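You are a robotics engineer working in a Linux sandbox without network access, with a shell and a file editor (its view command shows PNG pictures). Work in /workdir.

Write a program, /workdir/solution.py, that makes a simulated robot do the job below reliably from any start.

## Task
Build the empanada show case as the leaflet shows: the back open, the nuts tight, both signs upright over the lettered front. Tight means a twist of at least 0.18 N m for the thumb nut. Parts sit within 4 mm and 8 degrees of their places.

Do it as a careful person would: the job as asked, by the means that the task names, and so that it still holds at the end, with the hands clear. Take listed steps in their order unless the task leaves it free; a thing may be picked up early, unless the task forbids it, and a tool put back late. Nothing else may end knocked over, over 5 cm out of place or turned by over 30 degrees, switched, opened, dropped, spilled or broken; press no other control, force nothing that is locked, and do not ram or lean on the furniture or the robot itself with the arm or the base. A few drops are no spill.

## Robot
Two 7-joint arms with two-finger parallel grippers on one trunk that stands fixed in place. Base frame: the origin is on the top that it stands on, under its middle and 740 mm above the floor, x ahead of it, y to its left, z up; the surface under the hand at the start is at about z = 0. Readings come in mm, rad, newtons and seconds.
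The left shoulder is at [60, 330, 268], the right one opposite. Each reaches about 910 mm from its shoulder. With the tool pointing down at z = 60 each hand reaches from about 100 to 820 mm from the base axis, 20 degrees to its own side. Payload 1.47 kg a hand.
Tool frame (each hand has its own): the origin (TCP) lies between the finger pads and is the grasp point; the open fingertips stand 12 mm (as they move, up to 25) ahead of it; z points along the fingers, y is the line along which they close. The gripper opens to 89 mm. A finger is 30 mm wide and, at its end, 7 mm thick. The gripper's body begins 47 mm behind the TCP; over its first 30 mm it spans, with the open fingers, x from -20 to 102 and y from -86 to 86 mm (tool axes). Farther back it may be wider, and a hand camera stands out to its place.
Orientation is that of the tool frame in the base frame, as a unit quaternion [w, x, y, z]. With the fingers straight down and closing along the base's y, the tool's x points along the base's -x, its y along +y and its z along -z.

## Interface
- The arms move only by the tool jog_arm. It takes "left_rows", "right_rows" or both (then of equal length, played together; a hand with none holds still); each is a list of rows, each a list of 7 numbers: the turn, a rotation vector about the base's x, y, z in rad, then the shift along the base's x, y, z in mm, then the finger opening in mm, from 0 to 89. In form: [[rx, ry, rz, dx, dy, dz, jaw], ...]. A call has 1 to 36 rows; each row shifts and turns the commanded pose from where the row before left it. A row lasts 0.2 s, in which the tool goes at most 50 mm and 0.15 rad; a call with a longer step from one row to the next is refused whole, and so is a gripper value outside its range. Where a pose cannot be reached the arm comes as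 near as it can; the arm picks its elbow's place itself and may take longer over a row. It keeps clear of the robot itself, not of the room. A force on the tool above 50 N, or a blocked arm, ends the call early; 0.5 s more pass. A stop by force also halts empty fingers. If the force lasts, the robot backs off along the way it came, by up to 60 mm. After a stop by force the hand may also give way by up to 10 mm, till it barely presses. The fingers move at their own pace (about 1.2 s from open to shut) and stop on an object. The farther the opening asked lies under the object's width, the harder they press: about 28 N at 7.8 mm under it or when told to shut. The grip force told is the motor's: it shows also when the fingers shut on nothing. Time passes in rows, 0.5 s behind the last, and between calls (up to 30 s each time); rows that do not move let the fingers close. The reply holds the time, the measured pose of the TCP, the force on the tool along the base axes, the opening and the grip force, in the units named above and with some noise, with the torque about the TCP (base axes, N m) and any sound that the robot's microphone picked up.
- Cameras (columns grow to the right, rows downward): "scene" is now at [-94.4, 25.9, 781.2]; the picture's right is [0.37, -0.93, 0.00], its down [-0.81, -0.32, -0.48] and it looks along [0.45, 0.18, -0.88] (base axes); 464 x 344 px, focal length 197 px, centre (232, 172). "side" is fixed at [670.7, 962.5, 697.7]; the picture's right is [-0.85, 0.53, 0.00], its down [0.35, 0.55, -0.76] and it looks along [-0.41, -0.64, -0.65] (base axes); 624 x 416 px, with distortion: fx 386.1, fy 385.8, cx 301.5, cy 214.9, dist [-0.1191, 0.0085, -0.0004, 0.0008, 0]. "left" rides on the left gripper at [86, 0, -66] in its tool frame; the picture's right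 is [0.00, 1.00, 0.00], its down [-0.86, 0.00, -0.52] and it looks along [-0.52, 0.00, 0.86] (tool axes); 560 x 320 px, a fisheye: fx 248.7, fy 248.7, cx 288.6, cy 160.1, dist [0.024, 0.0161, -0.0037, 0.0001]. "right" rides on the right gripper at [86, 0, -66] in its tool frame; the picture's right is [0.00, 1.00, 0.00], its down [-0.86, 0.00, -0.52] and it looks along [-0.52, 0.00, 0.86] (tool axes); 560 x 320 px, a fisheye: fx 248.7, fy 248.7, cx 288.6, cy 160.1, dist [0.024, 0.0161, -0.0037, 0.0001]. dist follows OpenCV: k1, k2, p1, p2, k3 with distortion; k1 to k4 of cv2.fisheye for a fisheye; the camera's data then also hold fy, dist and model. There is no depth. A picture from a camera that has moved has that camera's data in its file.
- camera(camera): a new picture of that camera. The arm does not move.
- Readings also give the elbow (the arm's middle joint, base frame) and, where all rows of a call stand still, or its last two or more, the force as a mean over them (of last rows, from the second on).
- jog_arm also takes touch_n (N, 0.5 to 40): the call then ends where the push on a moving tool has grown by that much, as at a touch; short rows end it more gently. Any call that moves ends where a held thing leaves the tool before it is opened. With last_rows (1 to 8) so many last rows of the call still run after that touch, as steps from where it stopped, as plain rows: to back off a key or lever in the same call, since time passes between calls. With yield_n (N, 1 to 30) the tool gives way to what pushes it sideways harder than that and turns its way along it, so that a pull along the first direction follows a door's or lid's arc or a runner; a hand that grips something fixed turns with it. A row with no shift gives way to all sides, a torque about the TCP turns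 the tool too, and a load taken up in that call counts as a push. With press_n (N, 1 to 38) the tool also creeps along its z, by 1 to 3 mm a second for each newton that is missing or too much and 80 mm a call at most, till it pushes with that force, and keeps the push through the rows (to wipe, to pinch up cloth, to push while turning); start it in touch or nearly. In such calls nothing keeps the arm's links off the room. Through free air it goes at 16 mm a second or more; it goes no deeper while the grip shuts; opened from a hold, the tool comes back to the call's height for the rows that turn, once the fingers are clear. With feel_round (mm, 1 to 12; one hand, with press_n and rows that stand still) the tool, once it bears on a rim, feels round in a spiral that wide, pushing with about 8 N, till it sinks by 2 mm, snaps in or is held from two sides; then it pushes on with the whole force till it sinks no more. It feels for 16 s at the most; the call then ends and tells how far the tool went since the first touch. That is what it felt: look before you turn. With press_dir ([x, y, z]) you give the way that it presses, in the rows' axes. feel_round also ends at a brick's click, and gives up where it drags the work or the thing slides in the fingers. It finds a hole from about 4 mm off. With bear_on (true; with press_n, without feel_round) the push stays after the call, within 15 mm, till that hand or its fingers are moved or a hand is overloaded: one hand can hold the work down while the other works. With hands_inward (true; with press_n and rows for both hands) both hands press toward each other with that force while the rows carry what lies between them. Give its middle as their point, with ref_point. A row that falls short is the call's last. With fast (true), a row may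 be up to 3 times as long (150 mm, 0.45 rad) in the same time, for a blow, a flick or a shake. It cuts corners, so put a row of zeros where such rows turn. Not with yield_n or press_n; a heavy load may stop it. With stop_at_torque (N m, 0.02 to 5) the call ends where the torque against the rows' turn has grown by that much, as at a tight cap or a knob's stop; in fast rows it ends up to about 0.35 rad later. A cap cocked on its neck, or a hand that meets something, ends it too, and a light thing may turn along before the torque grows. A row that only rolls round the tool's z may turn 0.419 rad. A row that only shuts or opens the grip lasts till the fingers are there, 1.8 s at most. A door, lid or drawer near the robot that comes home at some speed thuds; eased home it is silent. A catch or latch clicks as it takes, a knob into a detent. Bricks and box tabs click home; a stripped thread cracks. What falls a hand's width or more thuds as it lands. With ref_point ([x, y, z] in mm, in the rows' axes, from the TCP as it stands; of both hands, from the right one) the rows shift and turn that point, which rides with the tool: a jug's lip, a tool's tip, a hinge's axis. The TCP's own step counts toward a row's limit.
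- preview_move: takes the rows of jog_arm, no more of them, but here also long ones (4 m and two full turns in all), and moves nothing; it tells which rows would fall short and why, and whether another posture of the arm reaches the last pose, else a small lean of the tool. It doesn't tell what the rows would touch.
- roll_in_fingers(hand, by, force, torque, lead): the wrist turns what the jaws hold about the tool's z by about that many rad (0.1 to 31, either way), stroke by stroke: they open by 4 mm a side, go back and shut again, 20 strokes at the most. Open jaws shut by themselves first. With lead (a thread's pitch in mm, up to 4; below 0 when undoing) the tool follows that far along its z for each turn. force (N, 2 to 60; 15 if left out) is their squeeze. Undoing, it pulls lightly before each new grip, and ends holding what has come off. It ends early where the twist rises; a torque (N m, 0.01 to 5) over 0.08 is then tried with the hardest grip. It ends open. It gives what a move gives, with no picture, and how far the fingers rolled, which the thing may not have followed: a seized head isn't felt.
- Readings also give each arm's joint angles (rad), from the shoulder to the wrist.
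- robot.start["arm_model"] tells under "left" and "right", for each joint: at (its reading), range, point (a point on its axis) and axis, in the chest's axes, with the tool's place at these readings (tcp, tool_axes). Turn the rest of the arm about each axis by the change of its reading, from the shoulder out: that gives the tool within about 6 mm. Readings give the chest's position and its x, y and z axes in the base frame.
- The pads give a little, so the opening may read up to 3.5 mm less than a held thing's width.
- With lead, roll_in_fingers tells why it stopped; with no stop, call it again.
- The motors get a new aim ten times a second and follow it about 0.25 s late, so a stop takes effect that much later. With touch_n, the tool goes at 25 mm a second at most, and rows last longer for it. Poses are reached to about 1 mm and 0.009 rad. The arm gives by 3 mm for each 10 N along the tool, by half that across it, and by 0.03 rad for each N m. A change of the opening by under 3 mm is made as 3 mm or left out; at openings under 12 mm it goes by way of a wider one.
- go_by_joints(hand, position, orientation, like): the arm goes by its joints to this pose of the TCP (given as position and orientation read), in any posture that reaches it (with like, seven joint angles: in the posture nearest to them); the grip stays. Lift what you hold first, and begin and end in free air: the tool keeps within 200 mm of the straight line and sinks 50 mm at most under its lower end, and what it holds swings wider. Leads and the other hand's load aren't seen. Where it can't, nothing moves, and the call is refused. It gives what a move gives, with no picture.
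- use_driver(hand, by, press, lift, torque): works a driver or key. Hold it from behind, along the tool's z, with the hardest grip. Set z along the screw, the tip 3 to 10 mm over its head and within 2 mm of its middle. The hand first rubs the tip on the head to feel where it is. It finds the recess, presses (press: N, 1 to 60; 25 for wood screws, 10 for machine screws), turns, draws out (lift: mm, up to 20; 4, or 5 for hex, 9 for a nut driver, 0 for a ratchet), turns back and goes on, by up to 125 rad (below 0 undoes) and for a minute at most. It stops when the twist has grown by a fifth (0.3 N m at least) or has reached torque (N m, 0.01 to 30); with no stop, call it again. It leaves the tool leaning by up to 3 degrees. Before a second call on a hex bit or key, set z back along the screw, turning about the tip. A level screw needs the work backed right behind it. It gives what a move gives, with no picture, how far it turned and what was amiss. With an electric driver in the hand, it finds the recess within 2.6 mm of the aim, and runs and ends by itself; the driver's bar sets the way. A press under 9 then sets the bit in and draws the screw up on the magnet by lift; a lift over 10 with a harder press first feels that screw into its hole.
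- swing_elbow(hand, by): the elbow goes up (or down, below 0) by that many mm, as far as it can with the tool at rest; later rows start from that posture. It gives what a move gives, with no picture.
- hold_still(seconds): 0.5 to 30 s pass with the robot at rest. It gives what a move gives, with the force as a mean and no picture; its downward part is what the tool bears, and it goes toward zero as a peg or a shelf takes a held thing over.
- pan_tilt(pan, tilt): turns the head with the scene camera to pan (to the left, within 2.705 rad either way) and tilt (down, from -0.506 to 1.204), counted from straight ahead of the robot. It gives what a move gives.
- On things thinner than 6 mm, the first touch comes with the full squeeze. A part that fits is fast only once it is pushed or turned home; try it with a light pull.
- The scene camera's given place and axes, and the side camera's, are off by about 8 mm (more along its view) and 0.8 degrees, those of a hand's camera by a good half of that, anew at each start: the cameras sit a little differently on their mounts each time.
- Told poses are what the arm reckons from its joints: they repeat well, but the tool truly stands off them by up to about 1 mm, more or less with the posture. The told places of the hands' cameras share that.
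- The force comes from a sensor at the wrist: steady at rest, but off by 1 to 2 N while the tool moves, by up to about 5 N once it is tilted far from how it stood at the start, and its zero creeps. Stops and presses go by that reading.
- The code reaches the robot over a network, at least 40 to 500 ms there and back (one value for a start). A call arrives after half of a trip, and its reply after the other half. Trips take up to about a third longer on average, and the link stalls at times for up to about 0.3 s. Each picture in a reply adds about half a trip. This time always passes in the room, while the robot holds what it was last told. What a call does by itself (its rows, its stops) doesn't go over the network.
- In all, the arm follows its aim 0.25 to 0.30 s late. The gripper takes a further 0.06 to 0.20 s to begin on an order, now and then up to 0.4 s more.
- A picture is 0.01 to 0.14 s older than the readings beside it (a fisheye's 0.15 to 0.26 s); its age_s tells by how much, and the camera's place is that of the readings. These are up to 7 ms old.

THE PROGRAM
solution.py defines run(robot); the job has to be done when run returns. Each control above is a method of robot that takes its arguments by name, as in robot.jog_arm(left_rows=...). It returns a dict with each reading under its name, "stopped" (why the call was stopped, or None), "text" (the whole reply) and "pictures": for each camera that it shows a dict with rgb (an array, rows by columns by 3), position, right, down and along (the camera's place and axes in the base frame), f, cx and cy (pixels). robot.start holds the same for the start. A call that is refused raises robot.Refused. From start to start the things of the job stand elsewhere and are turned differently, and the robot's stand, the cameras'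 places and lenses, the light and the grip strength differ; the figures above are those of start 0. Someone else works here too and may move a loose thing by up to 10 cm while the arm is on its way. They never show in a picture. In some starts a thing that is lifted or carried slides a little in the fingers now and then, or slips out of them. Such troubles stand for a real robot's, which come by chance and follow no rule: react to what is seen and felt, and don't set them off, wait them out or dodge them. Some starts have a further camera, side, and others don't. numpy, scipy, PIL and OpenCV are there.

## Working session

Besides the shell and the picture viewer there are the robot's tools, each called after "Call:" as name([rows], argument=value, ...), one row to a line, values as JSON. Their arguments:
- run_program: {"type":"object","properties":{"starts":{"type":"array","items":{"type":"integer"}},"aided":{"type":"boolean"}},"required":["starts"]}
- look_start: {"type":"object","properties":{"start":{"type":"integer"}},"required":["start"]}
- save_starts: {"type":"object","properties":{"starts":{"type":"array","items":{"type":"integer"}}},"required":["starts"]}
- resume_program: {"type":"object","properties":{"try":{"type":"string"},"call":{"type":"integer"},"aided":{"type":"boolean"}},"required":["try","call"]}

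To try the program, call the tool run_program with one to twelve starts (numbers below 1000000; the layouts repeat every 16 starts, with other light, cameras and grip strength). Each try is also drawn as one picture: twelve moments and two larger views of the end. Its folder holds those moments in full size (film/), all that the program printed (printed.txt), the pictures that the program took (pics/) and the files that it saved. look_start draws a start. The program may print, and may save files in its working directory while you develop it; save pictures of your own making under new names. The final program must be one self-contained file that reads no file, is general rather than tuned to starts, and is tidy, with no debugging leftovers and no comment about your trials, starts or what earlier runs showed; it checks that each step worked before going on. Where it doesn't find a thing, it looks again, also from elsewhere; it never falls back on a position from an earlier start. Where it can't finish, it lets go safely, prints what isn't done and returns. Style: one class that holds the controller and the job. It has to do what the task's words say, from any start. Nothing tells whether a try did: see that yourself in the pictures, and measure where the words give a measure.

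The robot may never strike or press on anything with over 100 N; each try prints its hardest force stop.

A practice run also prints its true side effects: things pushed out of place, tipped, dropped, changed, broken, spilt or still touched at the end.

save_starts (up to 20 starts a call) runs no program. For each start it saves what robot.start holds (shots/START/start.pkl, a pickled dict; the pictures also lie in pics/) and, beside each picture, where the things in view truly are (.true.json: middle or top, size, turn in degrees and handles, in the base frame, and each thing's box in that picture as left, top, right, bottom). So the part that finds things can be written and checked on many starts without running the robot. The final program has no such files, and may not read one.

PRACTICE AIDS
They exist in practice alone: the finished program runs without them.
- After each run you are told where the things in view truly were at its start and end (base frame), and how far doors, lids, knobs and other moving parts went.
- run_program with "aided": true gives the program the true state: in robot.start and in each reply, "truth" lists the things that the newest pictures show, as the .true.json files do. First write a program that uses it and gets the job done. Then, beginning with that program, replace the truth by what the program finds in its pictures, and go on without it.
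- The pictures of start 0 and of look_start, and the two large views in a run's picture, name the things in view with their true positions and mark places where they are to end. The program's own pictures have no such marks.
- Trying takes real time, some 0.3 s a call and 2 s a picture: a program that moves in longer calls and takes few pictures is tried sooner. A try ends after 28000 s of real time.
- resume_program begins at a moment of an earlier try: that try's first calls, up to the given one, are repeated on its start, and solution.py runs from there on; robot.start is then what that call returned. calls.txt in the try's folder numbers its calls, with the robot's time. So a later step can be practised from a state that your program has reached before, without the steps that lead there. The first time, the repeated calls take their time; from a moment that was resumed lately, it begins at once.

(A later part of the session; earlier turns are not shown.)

```bash
cd /workdir && ls && cat mk.sh && wc -l src/*.py && cat src/a_head.py
```

```text
__pycache__
bak
cal.pkl
cal0.pkl
cal0.py
cal1.py
cam.py
data.py
ds.py
eng.py
ex1.py
ex2.py
geo.py
lg
lg.sh
lib.py
mk.sh
mont.py
o0
o1
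off.py
ph.py
pics
rum_pane.pkl
rum_sign.pkl
runs
shots
show.py
solution.py
spots.pkl
src
start0
stock.pkl
t.py
t2.py
v
x1.py
x2.py
x3.py
x4.py
x5.py
#!/bin/bash
# mk.sh [final | python expression for ONLY] [experiment file]
cd /workdir; cat src/a_head.py src/b_move.py src/b_see.py src/c_*.py > solution.py
if [ "$1" != final ]; then cat src/dev.py >> solution.py; echo "ONLY = ${1:-None}" >> solution.py; [ -n "$2" ] && cat $2 >> solution.py; fi
python3 -m py_compile solution.py && wc -l solution.py
  392 src/a_head.py
  227 src/b_move.py
  252 src/b_see.py
  191 src/c_find.py
  175 src/c_hand.py
  280 src/c_job.py
  121 src/dev.py
 1638 total
"""Builds the empanada show case.

Things are found in the pictures of a hand camera: roughly by colour and shape on
a plan of the table, then exactly by fitting their edges. Lengths are in mm and
angles in degrees. Poses are 4 x 4 matrices in the robot's base frame. A thing's
own frame lies in the middle of its underside, with x along its length; the case
has its lettered front towards its -y.
"""
import itertools
from contextlib import suppress
from types import SimpleNamespace

import cv2
import numpy as np
from numpy.linalg import inv, norm
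from scipy.ndimage import gaussian_filter
from scipy.optimize import least_squares
from scipy.spatial.transform import Rotation

# Half length, half width and height.
SIZE = {
    'base': (120, 80, 27), 'roof': (120, 80, 8), 'tray': (75, 42.5, 20),
    'tea light': (19, 19, 16), 'nut': (13, 13, 13), 'post': (12, 12, 120),
    'long pane': (94.5, 2, 118), 'short pane': (54.5, 2, 118),
    'black sign': (28, 3, 44), 'yellow sign': (28, 3, 44),
    'post rack': (113.5, 20, 8), 'pane rack': (109, 56, 8), 'sign rack': (39, 39.5, 8),
}
COUNT = {'tea light': 2, 'post': 4, 'short pane': 2, 'nut': 4}
ROUND = ('tea light', 'nut')
PANES = ('long pane', 'short pane')
SIGNS = ('black sign', 'yellow sign')
RACKS = {
    'pane rack': [('long pane', 0, 45), ('short pane', 45, 0), ('short pane', -45, -45)],
    'post rack': [('post', x, 0) for x in (-90, -30, 30, 90)],
    'sign rack': [('yellow sign', 0, 24), ('black sign', 0, -24)],
}
RODS = [(102, -62), (102, 62), (-102, 62), (-102, -62)]
RINGS = (-28, 28)
HOLDERS = {'black sign': (-42, -52), 'yellow sign': (42, -52)}
HANDLE = 4  # how far the roof's handle lies behind its middle
DECK, LEDGE, EAVES, ROOF_TOP, HOLDER_TOP, ROD_TOP = 27, 53, 147, 155, 166, 167  # heights of the case
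PITCH = 1.0  # of the rods' thread
TIGHT = 0.27  # N m

# Height of the TCP over the thing's underside, its width there, and the opening to come with.
GRASP = {
    'tea light': (31, 38, 58), 'tray': (16.5, 85, 89), 'post': (105, 24, 42),
    'long pane': (105, 4, 24), 'short pane': (105, 4, 24), 'roof': (37, 20, 46),
    'nut': (28.5, 26, 46), 'black sign': (46, 6, 24), 'yellow sign': (46, 6, 24),
}
SEARCH = (0, 1.2, -1.2, 2.4, -2.4, 0.6, -0.6, 3.6, -3.6)  # sideways offsets at which a slot is tried
CRUISE = 315  # height at which the TCP crosses the table
SURVEY = [(400, 560, 180), (300, 400, 90), (400, 300, 180), (300, 200, -90),
          (220, -20, -90), (300, -170, 180), (380, 0, 180)]  # x, y and yaw of the hand

# Colour contrasts that mark an edge; ANY takes every change of colour.
RED, WARM, YELLOW, DARK, BLACK, ANY = (1, -.5, -.5), (1, 0, -1), (.3, .7, -1), (-.5, -.5, 0), (-1.3, 0, .8), (0, 0, 0)

DOWN = np.diag([-1.0, 1.0, -1.0, 1.0])  # the tool with its fingers straight down
TABLE = ((0, -360), (640, 720))  # the area in which things are sought
BENCH = ((210, -180), (360, 560))  # the area in which things may be set down


class Trouble(Exception):
    """A step did not go as planned."""


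class OutOfReach(Trouble):
    """The arm could not follow."""


class Thing(SimpleNamespace):
    """A part or a rack: its kind, its pose, and its slot (rack, x, y) if it stands in one."""

    def __init__(self, kind, where, slot=None):
        super().__init__(kind=kind, where=where, slot=slot)

    @property
    def astray(self):
        """Whether it is neither in its rack nor, if it has none, upright on the table."""
        if self.kind in ('post', *PANES, *SIGNS):
            return not self.slot
        return norm(self.where[2] - [0, 0, 1, 0]) > 0.01


def pose(x=0, y=0, z=0, roll=0, pitch=0, yaw=0):
    """A shift and a turn, the latter given as a rotation vector."""
    matrix = np.eye(4)
    matrix[:3, :3] = cv2.Rodrigues(np.radians([float(roll), pitch, yaw]))[0]
    matrix[:3, 3] = x, y, z
    return matrix


def at(frame, points):
    return np.asarray(points, float) @ frame[:3, :3].T + frame[:3, 3]


def heading(frame):
    return np.degrees(np.arctan2(frame[1, 0], frame[0, 0]))


def slant(frame):
    """How far a frame's z is from the upright, up or down."""
    return np.degrees(np.arccos(min(1, abs(frame[2, 2]))))


def apart(a, b):
    """Distance of two poses in plan."""
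    return norm(a[:2, 3] - b[:2, 3])


def difference(a, b):
    """The shift and the rotation vector that lead from pose a to pose b."""
    return np.r_[b[:3, 3] - a[:3, 3], Rotation.from_matrix(b[:3, :3] @ a[:3, :3].T).as_rotvec(degrees=True)]


def between(a, b, share):
    change = share * difference(a, b)
    result = pose(0, 0, 0, *change[3:]) @ a
    result[:3, 3] = a[:3, 3] + change[:3]
    return result


def nearest(poses, other):
    return min(poses, key=lambda where: norm(difference(where, other)[3:]))


def halves(kind):
    return np.multiply(SIZE[kind], (1, 1, 0.5))


def middle(kind, where):
    return where @ pose(z=halves(kind)[2])


def flipped(kind, where):
    """The pose of a thing turned upside down in its place."""
    return where @ pose(z=SIZE[kind][2], roll=180)


def turns(kind):
    """The turns about the upright after which a thing has the same outline."""
    return range(0, 360, 15 if kind in ROUND else 90 if kind in ('post', 'sign rack') else 180)


def ramp(value, zero, one):
    return np.clip((value - zero) / (one - zero), 0, 1)


def fingertip(opening):
    """How far the fingertips stand ahead of the TCP."""
    return np.interp(opening, (0, 26, 38, 60, 89), (24.7, 25.2, 24.2, 21.0, 12.2))


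def block(low, high, step):
    """Points that fill a box."""
    axes = [np.linspace(a, b, int(np.ceil((b - a) / step)) + 1) for a, b in zip(low, high)]
    return np.stack(np.meshgrid(*axes), -1).reshape(-1, len(axes))


def hand_points(opening):
    """Points that fill the hand and its camera, in the tool's frame."""
    gap, tip = opening / 2, fingertip(opening)
    finger = np.vstack([block((-15, gap, tip - 14), (15, gap + 8, tip), 6),
                        block((-15, gap, tip - 40), (15, gap + 16, tip - 14), 8),
                        block((-15, gap, -47), (15, gap + 44, tip - 42), 8)])
    boxes = [((-22, -42 - gap, -77), (22, 42 + gap, -47)), ((-42, -58, -250), (42, 58, -77)),
             ((70, -17, -100), (115, 17, -47)), ((-57, -20, -135), (100, 20, -77))]
    return np.vstack([finger, finger * [1, -1, 1], *(block(low, high, 10) for low, high in boxes)])


def bulk(kind):
    """Upright boxes that hold a thing: rows of x, y, half length, half width and height."""
    boxes = [(0, 0, *SIZE[kind])]
    if kind == 'base':
        boxes += [(x, y, 3, 3, ROD_TOP) for x, y in RODS] + [(x, 0, 12, 48, LEDGE + 9) for x in (-70, 70)]
    if kind == 'roof':
        boxes += [(0, HANDLE, 28, 10, 34)] + [(x, y, 32, 7, 19) for x, y in HOLDERS.values()]
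    if kind == 'tray':
        boxes = [(0, 0, 75, 42.5, 2)] + [box for k in (1, -1) for box in ((71 * k, 0, 4, 42.5, 20), (0, 38.5 * k, 75, 4, 20))]
    for part, x, y in RACKS.get(kind, []):
        boxes += [(x, y, 3, 3, 26) if part == 'post' else (x, y, SIZE[part][0] + 7, 9, 26 if part in PANES else 20)]
    return boxes


def corners(kind):
    """The corners of a thing, about its middle."""
    return halves(kind) * list(itertools.product((-1, 1), repeat=3))


def rested(kind, where):
    """A measured pose, made level and put on the table if it is as good as that."""
    centre = middle(kind, where)
    axis = abs(centre[2, :3]).argmax()
    x, y, _ = np.degrees(centre[:3, axis] * np.sign(centre[2, axis]))
    level = pose(*centre[:3, 3], roll=y, pitch=-x) @ pose(*-centre[:3, 3]) @ centre
    if abs(at(level, corners(kind)) - at(centre, corners(kind)))[:, 2].max() > 4:
        return where
    if level[2, 3] < halves(kind)[axis] + 4:
        level[2, 3] = halves(kind)[axis]
    return level @ pose(z=-halves(kind)[2])


def pinches(kind, where, leans):
    """Tool poses that take a post or a sign by its flanks near its top, leaning by some angles from its upright.

    One corner of the fingertips reaches nearly across the thing. A post has two tops.
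    """
    if kind == 'post':
        height, depth, tip, ends, sides = 98, 9, 25, (where, flipped(kind, where)), turns(kind)
    else:
        height, depth, tip, ends, sides = 37, 2.5, 21.5, (where,), (90, 270)
    return [end @ pose(z=height, yaw=turn) @ pose(-side * depth, pitch=side * lean) @ pose(15 * side, 0, tip) @ DOWN
            if lean <= 90 else end @ pose(z=height - 30, yaw=turn) @ pose(-side * depth, pitch=side * lean) @ pose(-15 * side, 0, tip) @ DOWN
            for end in ends for turn in sides for side in (1, -1) for lean in leans]


def edge_bites(kind, where):
    """Places at which a pane can be taken and then stood upright.

    Each is the pane's pose with that edge as its top, a frame on the edge with z towards the hand and y on the
    upper side, the turn of the hand that keeps its camera off the pane, and how far the hand is from square.
    """
    half, _, height = SIZE[kind]
    places = [(x, height, 0, 0) for x in np.linspace(17 - half, half - 17, 7)]
    for k in (1, -1):
        places += [(k * x, height, k * lean, lean) for x in (0, half / 2, half - 12) for lean in (22, 45)]
        places += [(k * half, height - down, k * 55, 35) for down in (15, 40)]
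    bites = []
    for end in (where, flipped(kind, where)):
        end = end @ pose(yaw=180 * (end[2, 1] < 0))
        bites += [(end, end @ pose(x, 0, z, pitch=lean), side, askew)
                  for x, z, lean, askew in places for side in (0, 180) if lean * (side - 90) <= 0]
    return bites


def moved(frame, edges):
    return np.c_[at(frame, edges[:, :3]), edges[:, 3:6] @ frame[:3, :3].T, edges[:, 6:]]


# An edge is a row of point, direction and contrast, with the thing on its left.

def line(a, b, count, contrast=ANY):
    a, b = np.array(a, float), np.array(b, float)
    share = (np.arange(count)[:, None] + 0.5) / count
    return np.hstack([a + share * (b - a), np.tile([*(b - a) / norm(b - a), *contrast], (count, 1))])


def circle(x, y, z, radius, count, contrast=ANY):
    angle = np.linspace(0, 2 * np.pi, count, endpoint=False)
    c, s, o = np.cos(angle), np.sin(angle), np.zeros(count)
    return np.c_[x + radius * c, y + radius * s, z + o, -s, c, o, np.tile(contrast, (count, 1))]


def rounded(edges, radius, eye):
    """The outline, seen from the eye, of edges that are rounded by a radius."""
    outward = np.cross(edges[:, 3:6], eye - edges[:, :3])
    return np.c_[edges[:, :3] + radius * outward / norm(outward, axis=1)[:, None], edges[:, 3:]]


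def tube(axis, radius, eye):
    return rounded(np.vstack([axis, axis * [1, 1, 1, -1, -1, -1, 1, 1, 1]]), radius, eye)


def rim(half_x, half_y, top, inset, step, contrast=ANY, foot=None, eye=None, x=0, y=0):
    """The sides of a rectangle; with a foot, those that face the eye are taken down there."""
    sides = []
    for normal, out, half in (((1, 0), half_x, half_y), ((0, 1), half_y, half_x),
                              ((-1, 0), half_x, half_y), ((0, -1), half_y, half_x)):
        centre = np.array([x + out * normal[0], y + out * normal[1], top], float)
        if foot is not None and (eye - centre)[:2] @ normal > 0:
            centre[2] = foot
        along = np.array([-normal[1], normal[0], 0]) * max(half - inset, 0.5)
        sides.append(line(centre - along, centre + along, max(2, int(2 * norm(along) / step)), contrast))
    return np.vstack(sides)


def flanks(half_x, half_y, low, high, count, eye, contrast=ANY):
    """The two upright edges that bound a box as seen from the eye."""
    feet = np.array(list(itertools.product((-half_x, half_x), (-half_y, half_y))))
    sight = (feet - eye[:2]) @ [1, 1j]
    bearing = np.angle(sight / -(eye[0] + 1j * eye[1]))
    left, right = feet[bearing.argmax()], feet[bearing.argmin()]
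    return np.vstack([line((*left, high), (*left, low), count, contrast),
                      line((*right, low), (*right, high), count, contrast)])


def trim(kind):
    """The red lines on a pane: left, right, top and bottom."""
    x = SIZE[kind][0] - 13.6
    return np.vstack([line((side, 0, 20), (side, 0, 98), 16, RED) for side in (-x, x)]
                     + [line((6 - x, 0, z), (x - 6, 0, z), 24, RED) for z in (109.5, 8.5)])


def silhouette(kind, eye, contrast):
    """The edges that bound a box-shaped thing as seen from the eye."""
    edges = []
    for shift in range(3):
        frame = pose(z=SIZE[kind][2] / 2)
        frame[:3, :3] = np.roll(np.eye(3), shift, 1)
        a, b, c = np.roll(halves(kind), shift)
        edges.append(moved(frame, flanks(a, b, -0.9 * c, 0.9 * c, int(c / 3) + 1, at(inv(frame), eye), contrast)))
    return np.vstack(edges)


def outline(kind, eye, fallen):
    """The edges of a thing that show from an eye, both in the thing's frame."""
    if kind == 'ring':
        return tube(circle(0, 0, 3, 21.9, 20, YELLOW), 2.2, eye)
    if kind == 'rod':
        return tube(line((0, 0, 60), (0, 0, 150), 14), 2.8, eye)
    if kind == 'rod tip':
        return np.vstack([tube(line((0, 0, 155), (0, 0, 165), 5), 2.8, eye), circle(0, 0, ROD_TOP, 2.5, 8)])
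    half_x, half_y, height = SIZE[kind]
    if kind == 'base':
        bound = rim(half_x - 2.8, half_y - 2.8, height - 2.8, 28, 4, RED, 3.8, eye)
        facing = bound[bound[:, 2] < 10, :]
        brow = np.c_[facing[:, :2] + 1.8 * facing[:, [4, 3]] * [1, -1], np.full(len(facing), height - 0.7), facing[:, 3:]]
        return np.vstack([rounded(bound, 2.8, eye), brow])
    if kind == 'roof':
        return np.vstack([rounded(rim(half_x - 0.5, half_y - 0.5, height - 0.5, 4, 5, WARM, 0.5, eye), 0.5, eye)]
                         + [rim(28.7, 3.6, HOLDER_TOP - EAVES, 1.5, 3, DARK, x=x, y=y) for x, y in HOLDERS.values()])
    if kind in RACKS:
        return rim(half_x, half_y, height, 4, 4, WARM, 0, eye)
    if kind == 'tray':
        sides, bends = rim(73.8, 41, height - 0.2, 8, 5, DARK), circle(0, 0, height - 0.2, 6.5, 48, DARK)
        bends[:, :2] += np.sign(bends[:, :2]) * [67.3, 34.5]
        wall_shows = np.cross(sides[:, 3:6], eye - sides[:, :3])[:, 2] > 0.05 * eye[2]
        return np.vstack([sides[wall_shows], bends[np.arange(48) % 12 > 0]])
    if kind in ROUND:
        foot = circle(0, 0, 0, half_x, 40)
        facing = ((eye - foot[:, :3]) * foot[:, :3])[:, :2].sum(1) > 0
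        hole = [circle(0, 0, height, 3, 16)] if kind == 'nut' else []
        return np.vstack([circle(0, 0, height, half_x - 0.3, 40), foot[facing][::2], *hole])
    if kind == 'post' and fallen:
        slot = np.vstack([line((12, y, 5), (12, y, height - 5), 8) for y in (-3.2, 3.2)])
        return np.vstack([moved(pose(yaw=turn), slot) for turn in turns(kind) if at(pose(yaw=-turn), eye)[0] > 0.4 * norm(eye[:2])]
                         + [silhouette(kind, eye, ANY)])
    if kind == 'post':
        quarter = np.vstack([line((11.7, -11, height), (11.7, -4, height), 4),
                             line((11.7, 4, height), (11.7, 11, height), 4),
                             line((11, -3.2, height), (8, -3.2, height), 2),
                             line((8, 3.2, height), (11, 3.2, height), 2),
                             line((6.8, -2.5, height), (6.8, 2.5, height), 2),
                             line((3.7, 2.8, height), (3.7, -2.8, height), 3)])
        return np.vstack([moved(pose(yaw=turn), quarter) for turn in turns(kind)]
                         + [flanks(11.8, 11.8, 4, height - 4, 16, eye)])
    if kind in PANES:
        return tube(trim(kind)[:None if fallen else -24], 2.2, eye)
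    contrast = YELLOW if kind == 'yellow sign' else BLACK
    if fallen:
        return silhouette(kind, eye, contrast)
    top = rim(half_x - 0.3, half_y - 0.3, height, 1, 2.5, contrast)
    far = np.cross(top[:, 3:6], eye - top[:, :3])[:, 2] > 0
    return np.vstack([top[far], flanks(half_x - 0.2, half_y - 0.2, 14, height - 2, 12, eye, contrast)])


def stencil(kind):
    """How a thing looks from above: rows of (tint, height, weight, points in plan)."""
    half_x, half_y, height = SIZE[kind]
    margin = 8 if kind in ROUND else 14
    points = block((-half_x - margin, -half_y - margin), (half_x + margin, half_y + margin), margin / 10)
    if kind in ROUND:
        beyond = norm(points, axis=1) - half_x
    else:
        beyond = (abs(points) - [half_x, half_y]).max(1)
    inside, around = points[beyond < -1], points[(beyond > 3) & (beyond < margin)]
    if kind == 'tea light':
        return [('ring', height, 0.8, points[abs(beyond) < 1]), ('cream', height, 0.4, inside),
                ('cream', height, -0.4, around), ('warm', height, -1, inside), ('dark', height, -0.5, inside)]
    if kind == 'nut':
        return [('ring', height, 0.5, points[abs(beyond) < 1]), ('yellow', height, 0.6, inside),
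                ('warm', height, -0.8, around)]
    tint = {'base': 'red', 'tray': 'dark'}.get(kind, 'wood')
    rows = [(tint, height, 1, inside), (tint, height, -1, around)]
    if kind == 'roof':
        front = block((-74, -59), (74, -45), 1)
        rows += [('yellow', 19, 0.3, front), ('yellow', 19, -0.3, -front)]
    return rows


def cloud(kind):
    """How a thing looks in space: its tint, and points about its middle that have that tint and that have not."""
    if kind in PANES:
        inside = trim(kind)[::2, :3] - [0, 0, halves(kind)[2]]
        return 'trim', inside, np.vstack([inside[::2] * 0.75, inside[1::2] * 1.25])
    half = halves(kind)
    spread = (half + 14) * (half > half.min() if kind != 'post' else 1)  # a flat thing counts as its middle plane
    points = np.random.default_rng(0).uniform(-spread, spread, (3000, 3))
    beyond = norm(points, axis=1) - half[0] if kind in ROUND else np.where(spread, abs(points) - half, -99).max(1)
    tint = {'post': 'ribbed', 'black sign': 'black', 'tea light': 'wax', 'tray': 'dark', 'roof': 'wood'}.get(kind, 'yellow')
    return tint, points[(-12 < beyond) & (beyond < -2)][:50], points[(3 < beyond) & (beyond < 12)][:70]
```

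```bash
cd /workdir && cat src/b_move.py
```

```text
class Builder:
    """Does the job with the left hand; the right one stays out of the way."""

    def __init__(self, robot):
        self.robot = robot
        self.reading = dict(robot.start)
        self.mount = np.eye(4)  # the camera's true place, seen from the told one
        self.white = None  # the camera's colour cast
        self.case = None  # pose of the base
        self.loose, self.built = [], []  # things on the table, and on the case in its frame
        self.held = self.hold = None  # the thing in the hand, and its pose in the tool's frame
        self.width, self.opening = 0, 89  # the width of what the fingers last took, and the opening that frees it
        self.cruise = CRUISE
        self.tried = []  # poses of the tool that the present step has used
        self.use('left')

    # ---------------------------------------------------------------- moving

    def use(self, hand):
        self.hand, self.model = hand, self.robot.start['arm_model'][hand]
        self.shoulder = np.add(self.robot.start['chest position'], self.model['point'][0])
        self.aim, self.jaw = self.tool(), min(self.read('width'), 89)

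    def call(self, control, **arguments):
        reply = getattr(self.robot, control)(**arguments)
        self.reading.update(reply)
        return reply

    def read(self, name):
        return self.reading[f'{self.hand}_{name}']

    def tool(self):
        """The measured pose of the tool."""
        tool = pose(*self.read('position'))
        tool[:3, :3] = Rotation.from_quat(np.roll(self.read('orientation'), -1)).as_matrix()
        return tool

    def rows(self, path, jaws):
        changes = [difference(a, b) for a, b in zip([self.aim, *path], path)]
        return [np.r_[np.radians(c[3:]), c[:3], jaw].tolist() for c, jaw in zip(changes, jaws)]

    def follow(self, path, jaws=None, **options):
        """Leads the tool through a path of one pose a row; tells whether nothing stopped it."""
        jaws = jaws or [self.jaw] * len(path)
        for first in range(0, len(path), 36):
            start, part = self.aim, path[first:first + 36]
            reply = self.call('jog_arm', **{f'{self.hand}_rows': self.rows(part, jaws[first:])}, **options)
            self.aim, self.jaw = part[-1], jaws[first + len(part) - 1]
            short = 'out of reach' in reply['text']
            if "on the row's line" in reply['text']:
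                passed = [between(a, b, k / 20) for a, b in zip([start, *part], part) for k in range(21)]
                self.aim = min(passed, key=lambda where: norm(difference(where, self.tool())))
            elif reply['stopped'] or short or 'press_n' in options:
                self.aim = self.tool()
            if self.held and not self.gripping():
                kind, self.held = self.held.kind, None
                self.loose.append(Thing(kind, pose(z=1) @ self.aim @ self.hold))
                raise Trouble(f'the {kind} left the fingers')
            if short:
                raise OutOfReach('the arm could not reach')
            if reply['stopped']:
                return False
        return True

    def straight(self, target, step):
        change = difference(self.aim, target)
        count = int(max(norm(change[:3]) / step, norm(change[3:]) / min(step, 8))) + 1
        return [between(self.aim, target, (k + 1) / count) for k in range(count)]

    def move(self, target, step=40):
        """Moves straight through free air."""
        for _ in range(2):
            if not self.follow(self.straight(target, step)):
                raise Trouble('the hand met something')
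            miss = difference(target, self.tool())
            if norm(miss[:3]) < 2 and norm(miss[3:]) < 1:
                return
            self.aim = self.tool()  # a press has left the commanded pose elsewhere

    def touch(self, target, force=3, step=3):
        """Moves slowly and straight; tells whether the tool touched something on its way."""
        return not self.follow(self.straight(target, step), touch_n=force)

    def feel(self, radius):
        """Feels round for the way in, pressing down."""
        self.follow([self.aim] * 3, press_n=8, feel_round=radius)

    def grip(self, opening):
        self.follow([self.aim], [float(np.clip(opening, 0, 89))])

    def gripping(self):
        return -2.5 < self.read('width') - self.width < 2

    def backed(self, tool):
        """The tool drawn back along its fingers and up to cruising height."""
        tool = tool @ pose(z=np.clip((self.cruise - tool[2, 3]) / tool[2, 2], -160, 0))
        return pose(z=max(0, self.cruise - tool[2, 3])) @ tool

    def polar(self, tool):
        """A pose as bearing and distance from the shoulder, height, and twist of the wrist."""
        x, y = tool[:2, 3] - self.shoulder[:2]
        bearing, yaw = np.degrees([np.arctan2(y, x), np.arctan2(-tool[0, 1], tool[1, 1])])
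        return np.array([bearing, np.hypot(x, y), tool[2, 3], (yaw - bearing) % 360 - 180])

    def upright(self, bearing, distance, height, twist):
        return (pose(*self.shoulder[:2], yaw=bearing) @ pose(distance, 0, height, yaw=twist + 180)) @ DOWN

    def posture(self, target):
        """Joint angles for a pose, with the elbow over the line from shoulder to hand if the wrist allows it."""
        points, axes = np.array(self.model['point']), np.array(self.model['axis'])
        home = pose(*self.model['tcp'])
        home[:3, :3] = np.transpose(self.model['tool_axes'])

        def miss(angles):
            arm = pose(*self.robot.start['chest position'])
            for turn, point, axis in zip(np.degrees(angles - self.model['at']), points, axes):
                arm = arm @ pose(*point, *turn * axis) @ pose(*-point)
            return np.r_[((arm @ home - target) / [1, 1, 1, 300]).ravel(), angles[2] / 30, max(0, abs(angles[6]) - 2.9)]

        bearing, _, _, twist = np.radians(self.polar(target))
        return least_squares(miss, [bearing * axes[0, 2], 0, 0, 1.8, 0, 1.4, twist * axes[6, 2]]).x

    def rise(self):
        """Draws the hand back to cruising height, if need be towards the middle of the table."""
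        for share in (0, 0.2, 0.5):
            if self.aim[2, 3] < self.cruise - 3:
                target = self.backed(self.aim)
                target[:2, 3] += share * (np.mean(TABLE, 0) - target[:2, 3])
                with suppress(OutOfReach):
                    self.move(target)

    def sweep(self, target, shares):
        """Poses on a way round the shoulder to a target, at shares of that way."""
        start, end = self.polar(self.aim), self.polar(target)
        leans = inv(self.upright(*start)) @ self.aim, inv(self.upright(*end)) @ target
        return [self.upright(*start + share * (end - start)) @ between(*leans, share) for share in shares]

    def travel(self, target):
        """Rises, then crosses the table to a high pose: by the joints, or with a load in an even sweep."""
        self.rise()
        if not self.held:
            turn = np.roll(Rotation.from_matrix(target[:3, :3]).as_quat(), 1)
            with suppress(self.robot.Refused):
                stopped = self.call('go_by_joints', hand=self.hand, position=target[:3, 3].tolist(),
                                    orientation=turn.tolist(), like=self.posture(target).tolist())['stopped']
                self.aim = self.tool() if stopped else target
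                if not stopped:
                    return
        coarse = self.sweep(target, np.linspace(0, 1, 11))
        pace = max(max(norm(change[:3]) / 46, norm(change[3:]) / 8) for change in map(difference, coarse, coarse[1:]))
        speeds = np.r_[0.3, 0.7, np.ones(max(0, int(10 * pace))), 0.7, 0.3]
        if not self.follow(self.sweep(target, np.cumsum(speeds) / speeds.sum())):
            raise Trouble('the hand met something')

    # ---------------------------------------------------------------- choosing poses

    def gaps(self, points, ignore=None):
        """How far each of some points keeps from the things."""
        things = [(thing.kind, thing.where) for thing in self.loose if thing is not ignore]
        things += [(thing.kind, self.case @ thing.where) for thing in self.built] + [('base', self.case)]
        gaps = np.full(len(points), 99.0)
        for kind, where in things:
            if norm(np.clip(where[:3, 3], points.min(0), points.max(0)) - where[:3, 3]) < 250:
                local = at(inv(where), points)
                for x, y, half_x, half_y, top in bulk(kind):
                    gaps = np.minimum(gaps, (abs(local - [x, y, top / 2]) - [half_x, half_y, top / 2]).max(1))
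        return gaps

    def room(self, points, ignore=None):
        return self.gaps(points, ignore).min()

    def berth(self, points):
        """About how far each of some points keeps from the robot's shoulders and its mast."""
        x, y, z = self.shoulder
        columns = ((x, y, 50, 0, z + 60), (x + 12, y, 61, 0, 30), (x, -y, 64, 0, z),
                   (x, -y, 125, z - 90, z + 130), (0, 0, 25, 0, 800), (20, 0, 55, 0, 115))
        return np.min([np.max([norm(points[:, :2] - [x, y], axis=1) - radius, low - points[:, 2], points[:, 2] - high], 0)
                       for x, y, radius, low, high in columns], 0)

    def strain(self, tool):
        """How ill a pose suits the arm, in the same coin as millimetres of missing room."""
        flange = at(tool, [0, 0, -247]) - self.shoulder
        outward = np.r_[flange[:2], 0] - tool[:3, 2] * (flange[:2] @ tool[:2, 2])
        reach = norm(flange - 76 * outward / norm(outward))
        twist = abs(self.polar(tool)[3])
        return max(0, 165 - reach) + max(0, reach - 630) * 2 + max(0, twist - 140) + 40 * (twist > 165)

    def ranked(self, tools, opening, ignore=None):
        """The poses that leave the hand room, best first.

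        Good ones are easy for the arm, upright, not tried yet, and keep away from the leaflet behind the things.
        """
        hand, rated = hand_points(opening), []
        for tool in sorted((tool for tool in tools if tool[2, 2] < -0.47), key=self.strain)[:160]:
            back, high = tool @ pose(z=-50), self.backed(tool)
            way = [tool] if slant(tool) < 3 else [tool, back, between(back, high, 0.35)]
            points = np.vstack([at(where, hand) for where in way])
            x, y, z = points.T
            room = self.room(points, ignore) if z.min() > 0 else -9
            if room > -1:
                room = min(room, self.berth(points).min())
                rated.append((max(0, 20 - room) + 4 * max(0, 4 - room) + max(map(self.strain, [*way, high]))
                              + 30 * sum(norm(difference(tool, other)) < 14 for other in self.tried)
                              + 12 * (slant(tool) > 8) + slant(tool) / 5 + ((x - 0.3 * z - 400)[y < 330].max(initial=0) / 35) ** 2
                              + abs(self.polar(tool)[3] - self.polar(self.aim)[3]) / 120, tool))
        return [tool for _, tool in sorted(rated, key=lambda pair: pair[0])]

    def reachable(self, stops, path=()):
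        """Tells whether the tool can follow a path and then go straight to each of some poses."""
        starts = [[self.aim, *path][-1], *stops]
        path = [*path, *(between(a, b, k / 8) for a, b in zip(starts, stops) for k in range(1, 9))]
        rows = self.rows(path, itertools.repeat(self.jaw))
        return 'every row is in reach' in self.call('preview_move', **{f'{self.hand}_rows': rows})['text']

    def go_over(self, tools, opening, ignore=None, lift=0):
        """Brings the hand high over the best of some poses that it can reach and leave, and returns that pose."""
        for rank, tool in enumerate(self.ranked(tools, opening, ignore)[:60]):
            high = pose(z=self.cruise - tool[2, 3]) @ tool if self.held else self.backed(tool)
            stops = [tool, pose(z=lift) @ tool, self.backed(pose(z=lift) @ tool)]
            with suppress(OutOfReach):
                if rank < 2 or self.reachable(stops, self.sweep(high, np.linspace(0.1, 1, 10))):
                    self.travel(high)
                    if self.reachable(stops):
                        return tool
        raise OutOfReach('the arm could not reach')
```

```bash
cd /workdir && cat src/b_see.py
```

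```text
    # ---------------------------------------------------------------- pictures

    def develop(self, picture, tool, opening):
        """Turns a picture into a view: white balanced, with the fingers masked out."""
        axes = Rotation.from_matrix(np.array([picture[k] for k in ('right', 'down', 'along')], float).T)
        view = SimpleNamespace(told=pose(*picture['position']), tool=tool, lens=picture, tints=None)
        view.told[:3, :3] = axes.as_matrix()
        rgb = picture['rgb'].astype(np.float32)
        rows, columns = np.indices(rgb.shape[:2])
        view.free = (np.hypot(columns - picture['cx'], rows - picture['cy']) < 1.08 * picture['f']).astype(np.uint8)
        view.free[:3] = view.free[-3:] = view.free[:, :3] = view.free[:, -3:] = 0
        tip, gap = fingertip(opening) + 1, opening / 2 - 1
        for side in (1, -1):
            for depths, thickness in (((tip - 16, tip), 10), ((tip - 45, tip - 10), 18), ((-60, tip - 38), 46)):
                self.hide(view, at(tool, block((-17, gap, depths[0]), (17, gap + thickness, depths[1]), 9) * [1, side, 1]))
        if self.white is None:
            pixels = rgb[view.free > 0][::7]
            level = pixels.max(1)
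            self.white = np.median(pixels[(level > np.median(level)) & (pixels.min(1) > 0.65 * level)], 0)
        view.rgb = rgb * (160 / self.white).astype(np.float32)
        return view

    def hide(self, view, points):
        hull = cv2.convexHull(np.round(self.project(view, points)).astype(np.int32))
        cv2.fillConvexPoly(view.free, hull, 0)

    def project(self, view, points):
        camera = view.told @ self.mount
        local = (points - camera[:3, 3]) @ camera[:3, :3]
        radius = np.hypot(local[..., 0], local[..., 1]) + 1e-9
        angle, lens = np.arctan2(radius, local[..., 2]), view.lens
        scale = angle * np.polyval([*lens['dist'][::-1], 1], angle ** 2) / radius
        return local[..., :2] * scale[..., None] * [lens['f'], lens['fy']] + [lens['cx'], lens['cy']]

    @staticmethod
    def sample(image, pixels):
        return cv2.remap(image, pixels.astype(np.float32), None, cv2.INTER_LINEAR)

    @staticmethod
    def tints(view):
        """How much each pixel looks like each of the things' colours, from 0 to 1."""
        if view.tints is None:
            r, g, b = np.log(cv2.GaussianBlur(view.rgb, (0, 0), 0.7) + 10).transpose(2, 0, 1)
            warm, hue, light = ramp(r - b, 0.14, 0.34), r - 2 * g + b, np.exp(g) / 170
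            red, yellow = ramp(hue, 0.4, 0.6), ramp(r - b, 0.08, 0.25) * ramp(hue, -0.08, -0.25)
            lines = cv2.Canny(np.uint8(np.clip(70 * g - 150, 0, 255)), 12, 20, L2gradient=True) * view.free / np.float32(255)
            streak = cv2.morphologyEx(r - g, cv2.MORPH_TOPHAT, np.ones((7, 7)))
            view.tints = {'warm': warm, 'red': red, 'yellow': yellow, 'wood': warm * (1 - red) * (1 - yellow), 'ring': g,
                          'dark': (1 - warm) * ramp(light, 0.75, 0.5), 'black': (1 - warm) * ramp(light, 0.55, 0.35),
                          'cream': ramp(g - b, 0, 0.05), 'wax': (1 - warm) * ramp(g - b, 0, 0.05) * ramp(light, 0.6, 0.9),
                          'trim': ramp(streak, 0.04, 0.16) * ramp(hue, 0.05, 0.2),
                          'ribbed': ramp(cv2.GaussianBlur(lines, (0, 0), 3), 0.15, 0.25) * ramp(r - b, 0.5, 0.3)}
        return view.tints

    # ---------------------------------------------------------------- finding things roughly

    def chart(self, views, names, plan, height, weight=0.05):
        """Tints on a level plane, averaged over the views that show each spot."""
        points = np.dstack([plan, np.full(plan.shape[:2], height)])
        totals = dict.fromkeys(names, 0)
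        for view in views:
            pixels, sight = self.project(view, points), view.told[:3, 3] - points
            seen = self.sample(view.free, pixels) * sight[..., 2] ** 2 / (sight ** 2).sum(2)
            weight += seen
            for name in names:
                value = self.sample(self.tints(view)[name], pixels)
                if name == 'ring':  # the edges' strength and doubled direction
                    slope = cv2.Sobel(value, -1, 1, 0) + 1j * cv2.Sobel(value, -1, 0, 1)
                    value = slope ** 2 / (abs(slope) ** 2 + 0.02)
                totals[name] += seen * value
        return {name: total / weight for name, total in totals.items()}

    def spot(self, kind, views, taken, count=1, area=TABLE, floor=0):
        """The best places for a kind of thing in an area, as (score, pose), outside the taken things."""
        cell = 1.5 if kind in ROUND else 4
        plan = np.dstack(np.meshgrid(*(np.arange(low, high, cell) for low, high in zip(*area))))
        rows, layers = stencil(kind), []
        charts = {height: self.chart(views, {row[0] for row in rows if row[1] == height}, plan, floor + height)
                  for height in {row[1] for row in rows}}
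        for tint, height, weight, points in rows:
            chart, points = charts[height][tint], points @ [1, 1j] / cell
            if tint == 'ring':
                doubled = weight * points ** 2 / abs(points) ** 2
                layers += [(chart.real, doubled.real, points), (chart.imag, doubled.imag, points)]
            else:
                layers.append((chart, np.full(len(points), weight), points))
        half = int(max(abs(points).max() for _, _, points in layers)) + 2
        size = 2 * half + 1
        best, best_yaw = np.full(plan.shape[:2], -1.0), np.zeros(plan.shape[:2])
        for yaw in [0] if kind in ROUND else range(0, 360 if kind == 'roof' else 180, 4):
            score = 0
            for chart, weights, points in layers:
                turned = np.round(points * np.exp(1j * np.radians(yaw)) + half * (1 + 1j))
                kernel = np.bincount((turned.imag * size + turned.real).astype(int), weights, size ** 2) / len(points)
                score += cv2.filter2D(np.float32(chart), -1, kernel.reshape(size, size), borderType=cv2.BORDER_CONSTANT)
            best_yaw[score > best], best = yaw, np.maximum(best, score)
        found = []
        while len(found) < count:
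            for other, where in taken:
                local = (plan - where[:2, 3]) @ where[:2, :2]
                best[(abs(local) < np.add(SIZE[other][:2], 0.6 * SIZE[kind][1])).all(2)] = -1
            index = np.unravel_index(best.argmax(), best.shape)
            found.append((best[index], pose(*plan[index], floor, yaw=best_yaw[index])))
            taken = [(kind, found[-1][1])]
        return found

    def rummage(self, kind, views, area, count, spacing):
        """The best poses for a thing that may lie in any way in an area, as (score, pose)."""
        tint, inside, around = cloud(kind)
        cell, floor, chance = 3, -15, np.random.default_rng(0)
        plan = np.dstack(np.meshgrid(*(np.arange(low, high, cell) for low, high in zip(*area)), indexing='ij'))
        space = np.dstack([self.chart(views, [tint], plan, height, 1.0)[tint] for height in range(floor, 280, cell)])
        origin = np.r_[area[0], floor]
        space = np.pad(gaussian_filter(space ** 2, 0.8), (0, 1))
        cells = np.argwhere(space > 0.03)
        if not len(cells):
            return []
        known = np.minimum(self.gaps(origin + cell * cells), self.berth(origin + cell * cells)) < 0
        spaces = np.array([space, space])  # for the points inside and around
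        spaces[0][tuple(cells[known].T)] = -0.1
        points, layer = np.vstack([inside, around]) / cell, np.repeat([0, 1], [len(inside), len(around)])
        weights = np.array([1 / len(inside), -1 / len(around)])[layer]

        def rate(middles, turnings):
            axes = turnings.as_matrix()
            index = np.clip(np.round(middles[:, :, None] + axes @ points.T), -1, np.array(space.shape)[:, None] - 1)
            foot = floor + cell * middles[:, 2] - abs(axes[:, 2]) @ halves(kind)
            return spaces[(layer, *index.astype(int).transpose(1, 0, 2))] @ weights + np.minimum(foot + 2, 0) / 100

        odds = space[tuple(cells.T)] ** 2 * ~known + 1e-9
        turnings = Rotation.random(60000, random_state=0)
        middles = chance.choice(cells, 60000, p=odds / odds.sum()) - turnings.apply(chance.choice(inside, 60000) / cell)
        scores = rate(middles, turnings)
        for keep in np.geomspace(3000, 300, 300).astype(int):
            best = np.argsort(-scores)[:keep]
            middles, turnings, scores = middles[best], turnings[best], scores[best]
            step = np.exp(chance.uniform(-1.5, 1.5, (keep, 1)))
            shifted = middles + step * chance.normal(0, 0.6, (keep, 3))
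            turned = turnings * Rotation.from_rotvec(step * chance.normal(0, 0.05, (keep, 3)))
            rated = rate(shifted, turned)
            gain = rated > scores
            middles[gain], turnings[gain], scores[gain] = shifted[gain], turned[gain], rated[gain]
        found = []
        for k in np.argsort(-scores):
            where = pose(*origin + cell * middles[k], *turnings[k].as_rotvec(degrees=True))
            if len(found) < count and all(norm(where[:3, 3] - other[:3, 3]) > spacing for _, other in found):
                found.append((scores[k], where))
        return [(score, where @ pose(z=-halves(kind)[2])) for score, where in found]

    # ---------------------------------------------------------------- fitting edges

    def probe(self, view, parts, where, reach):
        """The edges of a thing in a view, with the contrast found along each one's normal.

        The thing is given by its kind, or as a list of (kind, pose) of its parts.
        """
        eye = (view.told @ self.mount)[:3, 3]
        edges = np.vstack([moved(place, outline(kind, at(inv(where @ place), eye), slant(where) > 20))
                           for kind, place in ([(parts, pose())] if isinstance(parts, str) else parts)])
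        points = at(where, edges[:, :3])
        pixels = self.project(view, points)
        along = self.project(view, at(where, edges[:, :3] + 0.3 * edges[:, 3:6])) - pixels
        along /= norm(along, axis=1)[:, None] + 1e-9
        normal = along[:, ::-1] * [1, -1]
        steps = np.arange(-2 * reach - 2, 2 * reach + 3) / 2
        path = pixels[:, None] + steps[:, None] * normal[:, None]
        colour = sum(self.sample(view.rgb, path + k * along[:, None]) for k in (-1, 0, 1)) / 3
        slope = (colour[:, 4:] + colour[:, 3:-1] - colour[:, 1:-3] - colour[:, :-4]) / 3
        contrast = np.where(edges[:, 6:].any(1)[:, None], np.einsum('ijk,ik->ij', slope, edges[:, 6:]),
                            norm(slope, axis=2) / 1.7) * self.sample(view.free, path[:, 2:-2])
        seen = self.sample(view.free, pixels[None])[0] > 0
        return SimpleNamespace(view=view, points=points[seen], pixels=pixels[seen], normal=normal[seen],
                               contrast=contrast[seen], steps=steps[2:-2])

    @staticmethod
    def peaks(probe):
        """For each edge, the offset in pixels to the clearest contrast near it, and whether there is one."""
        value, steps = probe.contrast, probe.steps
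        crest = (value[:, 1:-1] >= value[:, :-2]) & (value[:, 1:-1] >= value[:, 2:])
        index = (value[:, 1:-1] * crest * np.exp(-0.6 * (steps[1:-1] / steps[-1]) ** 2)).argmax(1) + 1
        before, top, after = (value[np.arange(len(value)), index + k] for k in (-1, 0, 1))
        offset = steps[index] + 0.25 * np.clip((before - after) / np.minimum(before - 2 * top + after, -1e-6), -1, 1)
        return offset, (top >= np.maximum(before, after)) & (top > 3)

    def slopes(self, probe, moves):
        """How far each edge shifts along its normal, in pixels, under each of some small moves."""
        return np.array([((self.project(probe.view, at(move, probe.points)) - probe.pixels) * probe.normal).sum(1)
                         for move in moves]).T

    @staticmethod
    def solve(slopes, offsets, stiffness, drift):
        """A least-squares step that gives little weight to stray edges; stiffness holds back the drift."""
        step = np.zeros(slopes.shape[1])
        for spread in (1.5, 0.8, 0.5, 0.5):
            weighted = slopes.T / (1 + ((offsets - slopes @ step) / spread) ** 2)
            step = np.linalg.solve(weighted @ slopes + np.diag(stiffness), weighted @ offsets - stiffness * drift)
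        return step

    def fit(self, parts, guess, views, doubt, frame=None):
        """Refines a pose that may be off by doubt (x, y, z, roll, pitch, yaw in the frame's axes).

        Returns the pose and the share of the visible edges that the pictures bear out.
        """
        frame = guess if frame is None else frame
        free = np.flatnonzero(doubt)
        axes, doubt, change = np.eye(6)[free], np.array(doubt, float)[free], np.zeros(len(free))
        moves = [frame @ pose(*axis / 10) @ inv(frame) for axis in axes]
        for search in (1, 0.25, 0, 0, 0):
            where = frame @ pose(*change @ axes) @ inv(frame) @ guess
            probes = [self.probe(view, parts, where, 40 if search else 2) for view in views]
            if sum(len(probe.points) for probe in probes) < 12:
                return guess, 0.0
            slopes = 10 * np.vstack([self.slopes(probe, moves) for probe in probes])
            if search:
                pixels = search * doubt * np.percentile(abs(slopes), 90, axis=0)
                counts = np.clip(np.ceil(pixels / 0.8), 1, 11 if len(free) < 4 else 3).astype(int)
                trials = block(-counts, counts, 1) * search * doubt / counts
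                trials = trials[np.random.default_rng(0).permutation(len(trials))[:15000]]
                value = np.vstack([probe.contrast for probe in probes]).clip(0)
                value = cv2.GaussianBlur(value / (value + 10), (21, 1), max(0.5, (pixels / counts).max()))
                cells = np.clip(2 * trials @ slopes.T + 80.5, 0, 160).astype(int)
                score = value[np.arange(len(value)), cells].mean(1)
                change += trials[(score - 0.01 * norm((change + trials) / doubt, axis=1)).argmax()]
            else:
                offsets, found = map(np.concatenate, zip(*map(self.peaks, probes)))
                change += self.solve(slopes[found], offsets[found], 1 / doubt ** 2, change)
        return frame @ pose(*change @ axes) @ inv(frame) @ guess, np.mean(found & (abs(offsets) < 1))

    def align_camera(self, views, base):
        """Finds how the hand's camera sits on its mount from views all round the base; returns the base's pose."""
        small = [pose(*axis / 10) for axis in np.eye(6)]
        drift = np.zeros(9 + 3 * len(views))
        stiffness = np.r_[np.full(9, 0.01), np.full(3 * len(views), 10.0)]
        wobble = drift[9:].reshape(-1, 3)  # the arm stands a little differently in each view
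        for reach in (9, 7, 5, 3, 2, 2, 2):
            rows, offsets = [], []
            for k, view in enumerate(views):
                probe = self.probe(view, self.landmarks(), pose(*wobble[k]) @ base, reach)
                offset, found = self.peaks(probe)
                camera = view.told @ self.mount
                row = np.zeros((len(offset), len(drift)))
                row[:, :6] = self.slopes(probe, [camera @ inv(move) @ inv(camera) for move in small])
                row[:, 6:9] = self.slopes(probe, [base @ small[i] @ inv(base) for i in (0, 1, 5)])
                row[:, 9 + 3 * k:12 + 3 * k] = self.slopes(probe, small[:3])
                rows.append(10 * row[found])
                offsets.append(offset[found])
            step = self.solve(np.vstack(rows), np.concatenate(offsets), stiffness, drift)
            drift += step
            self.mount = self.mount @ pose(*step[:6])
            base = base @ pose(step[6], step[7], yaw=step[8])
        return base
```

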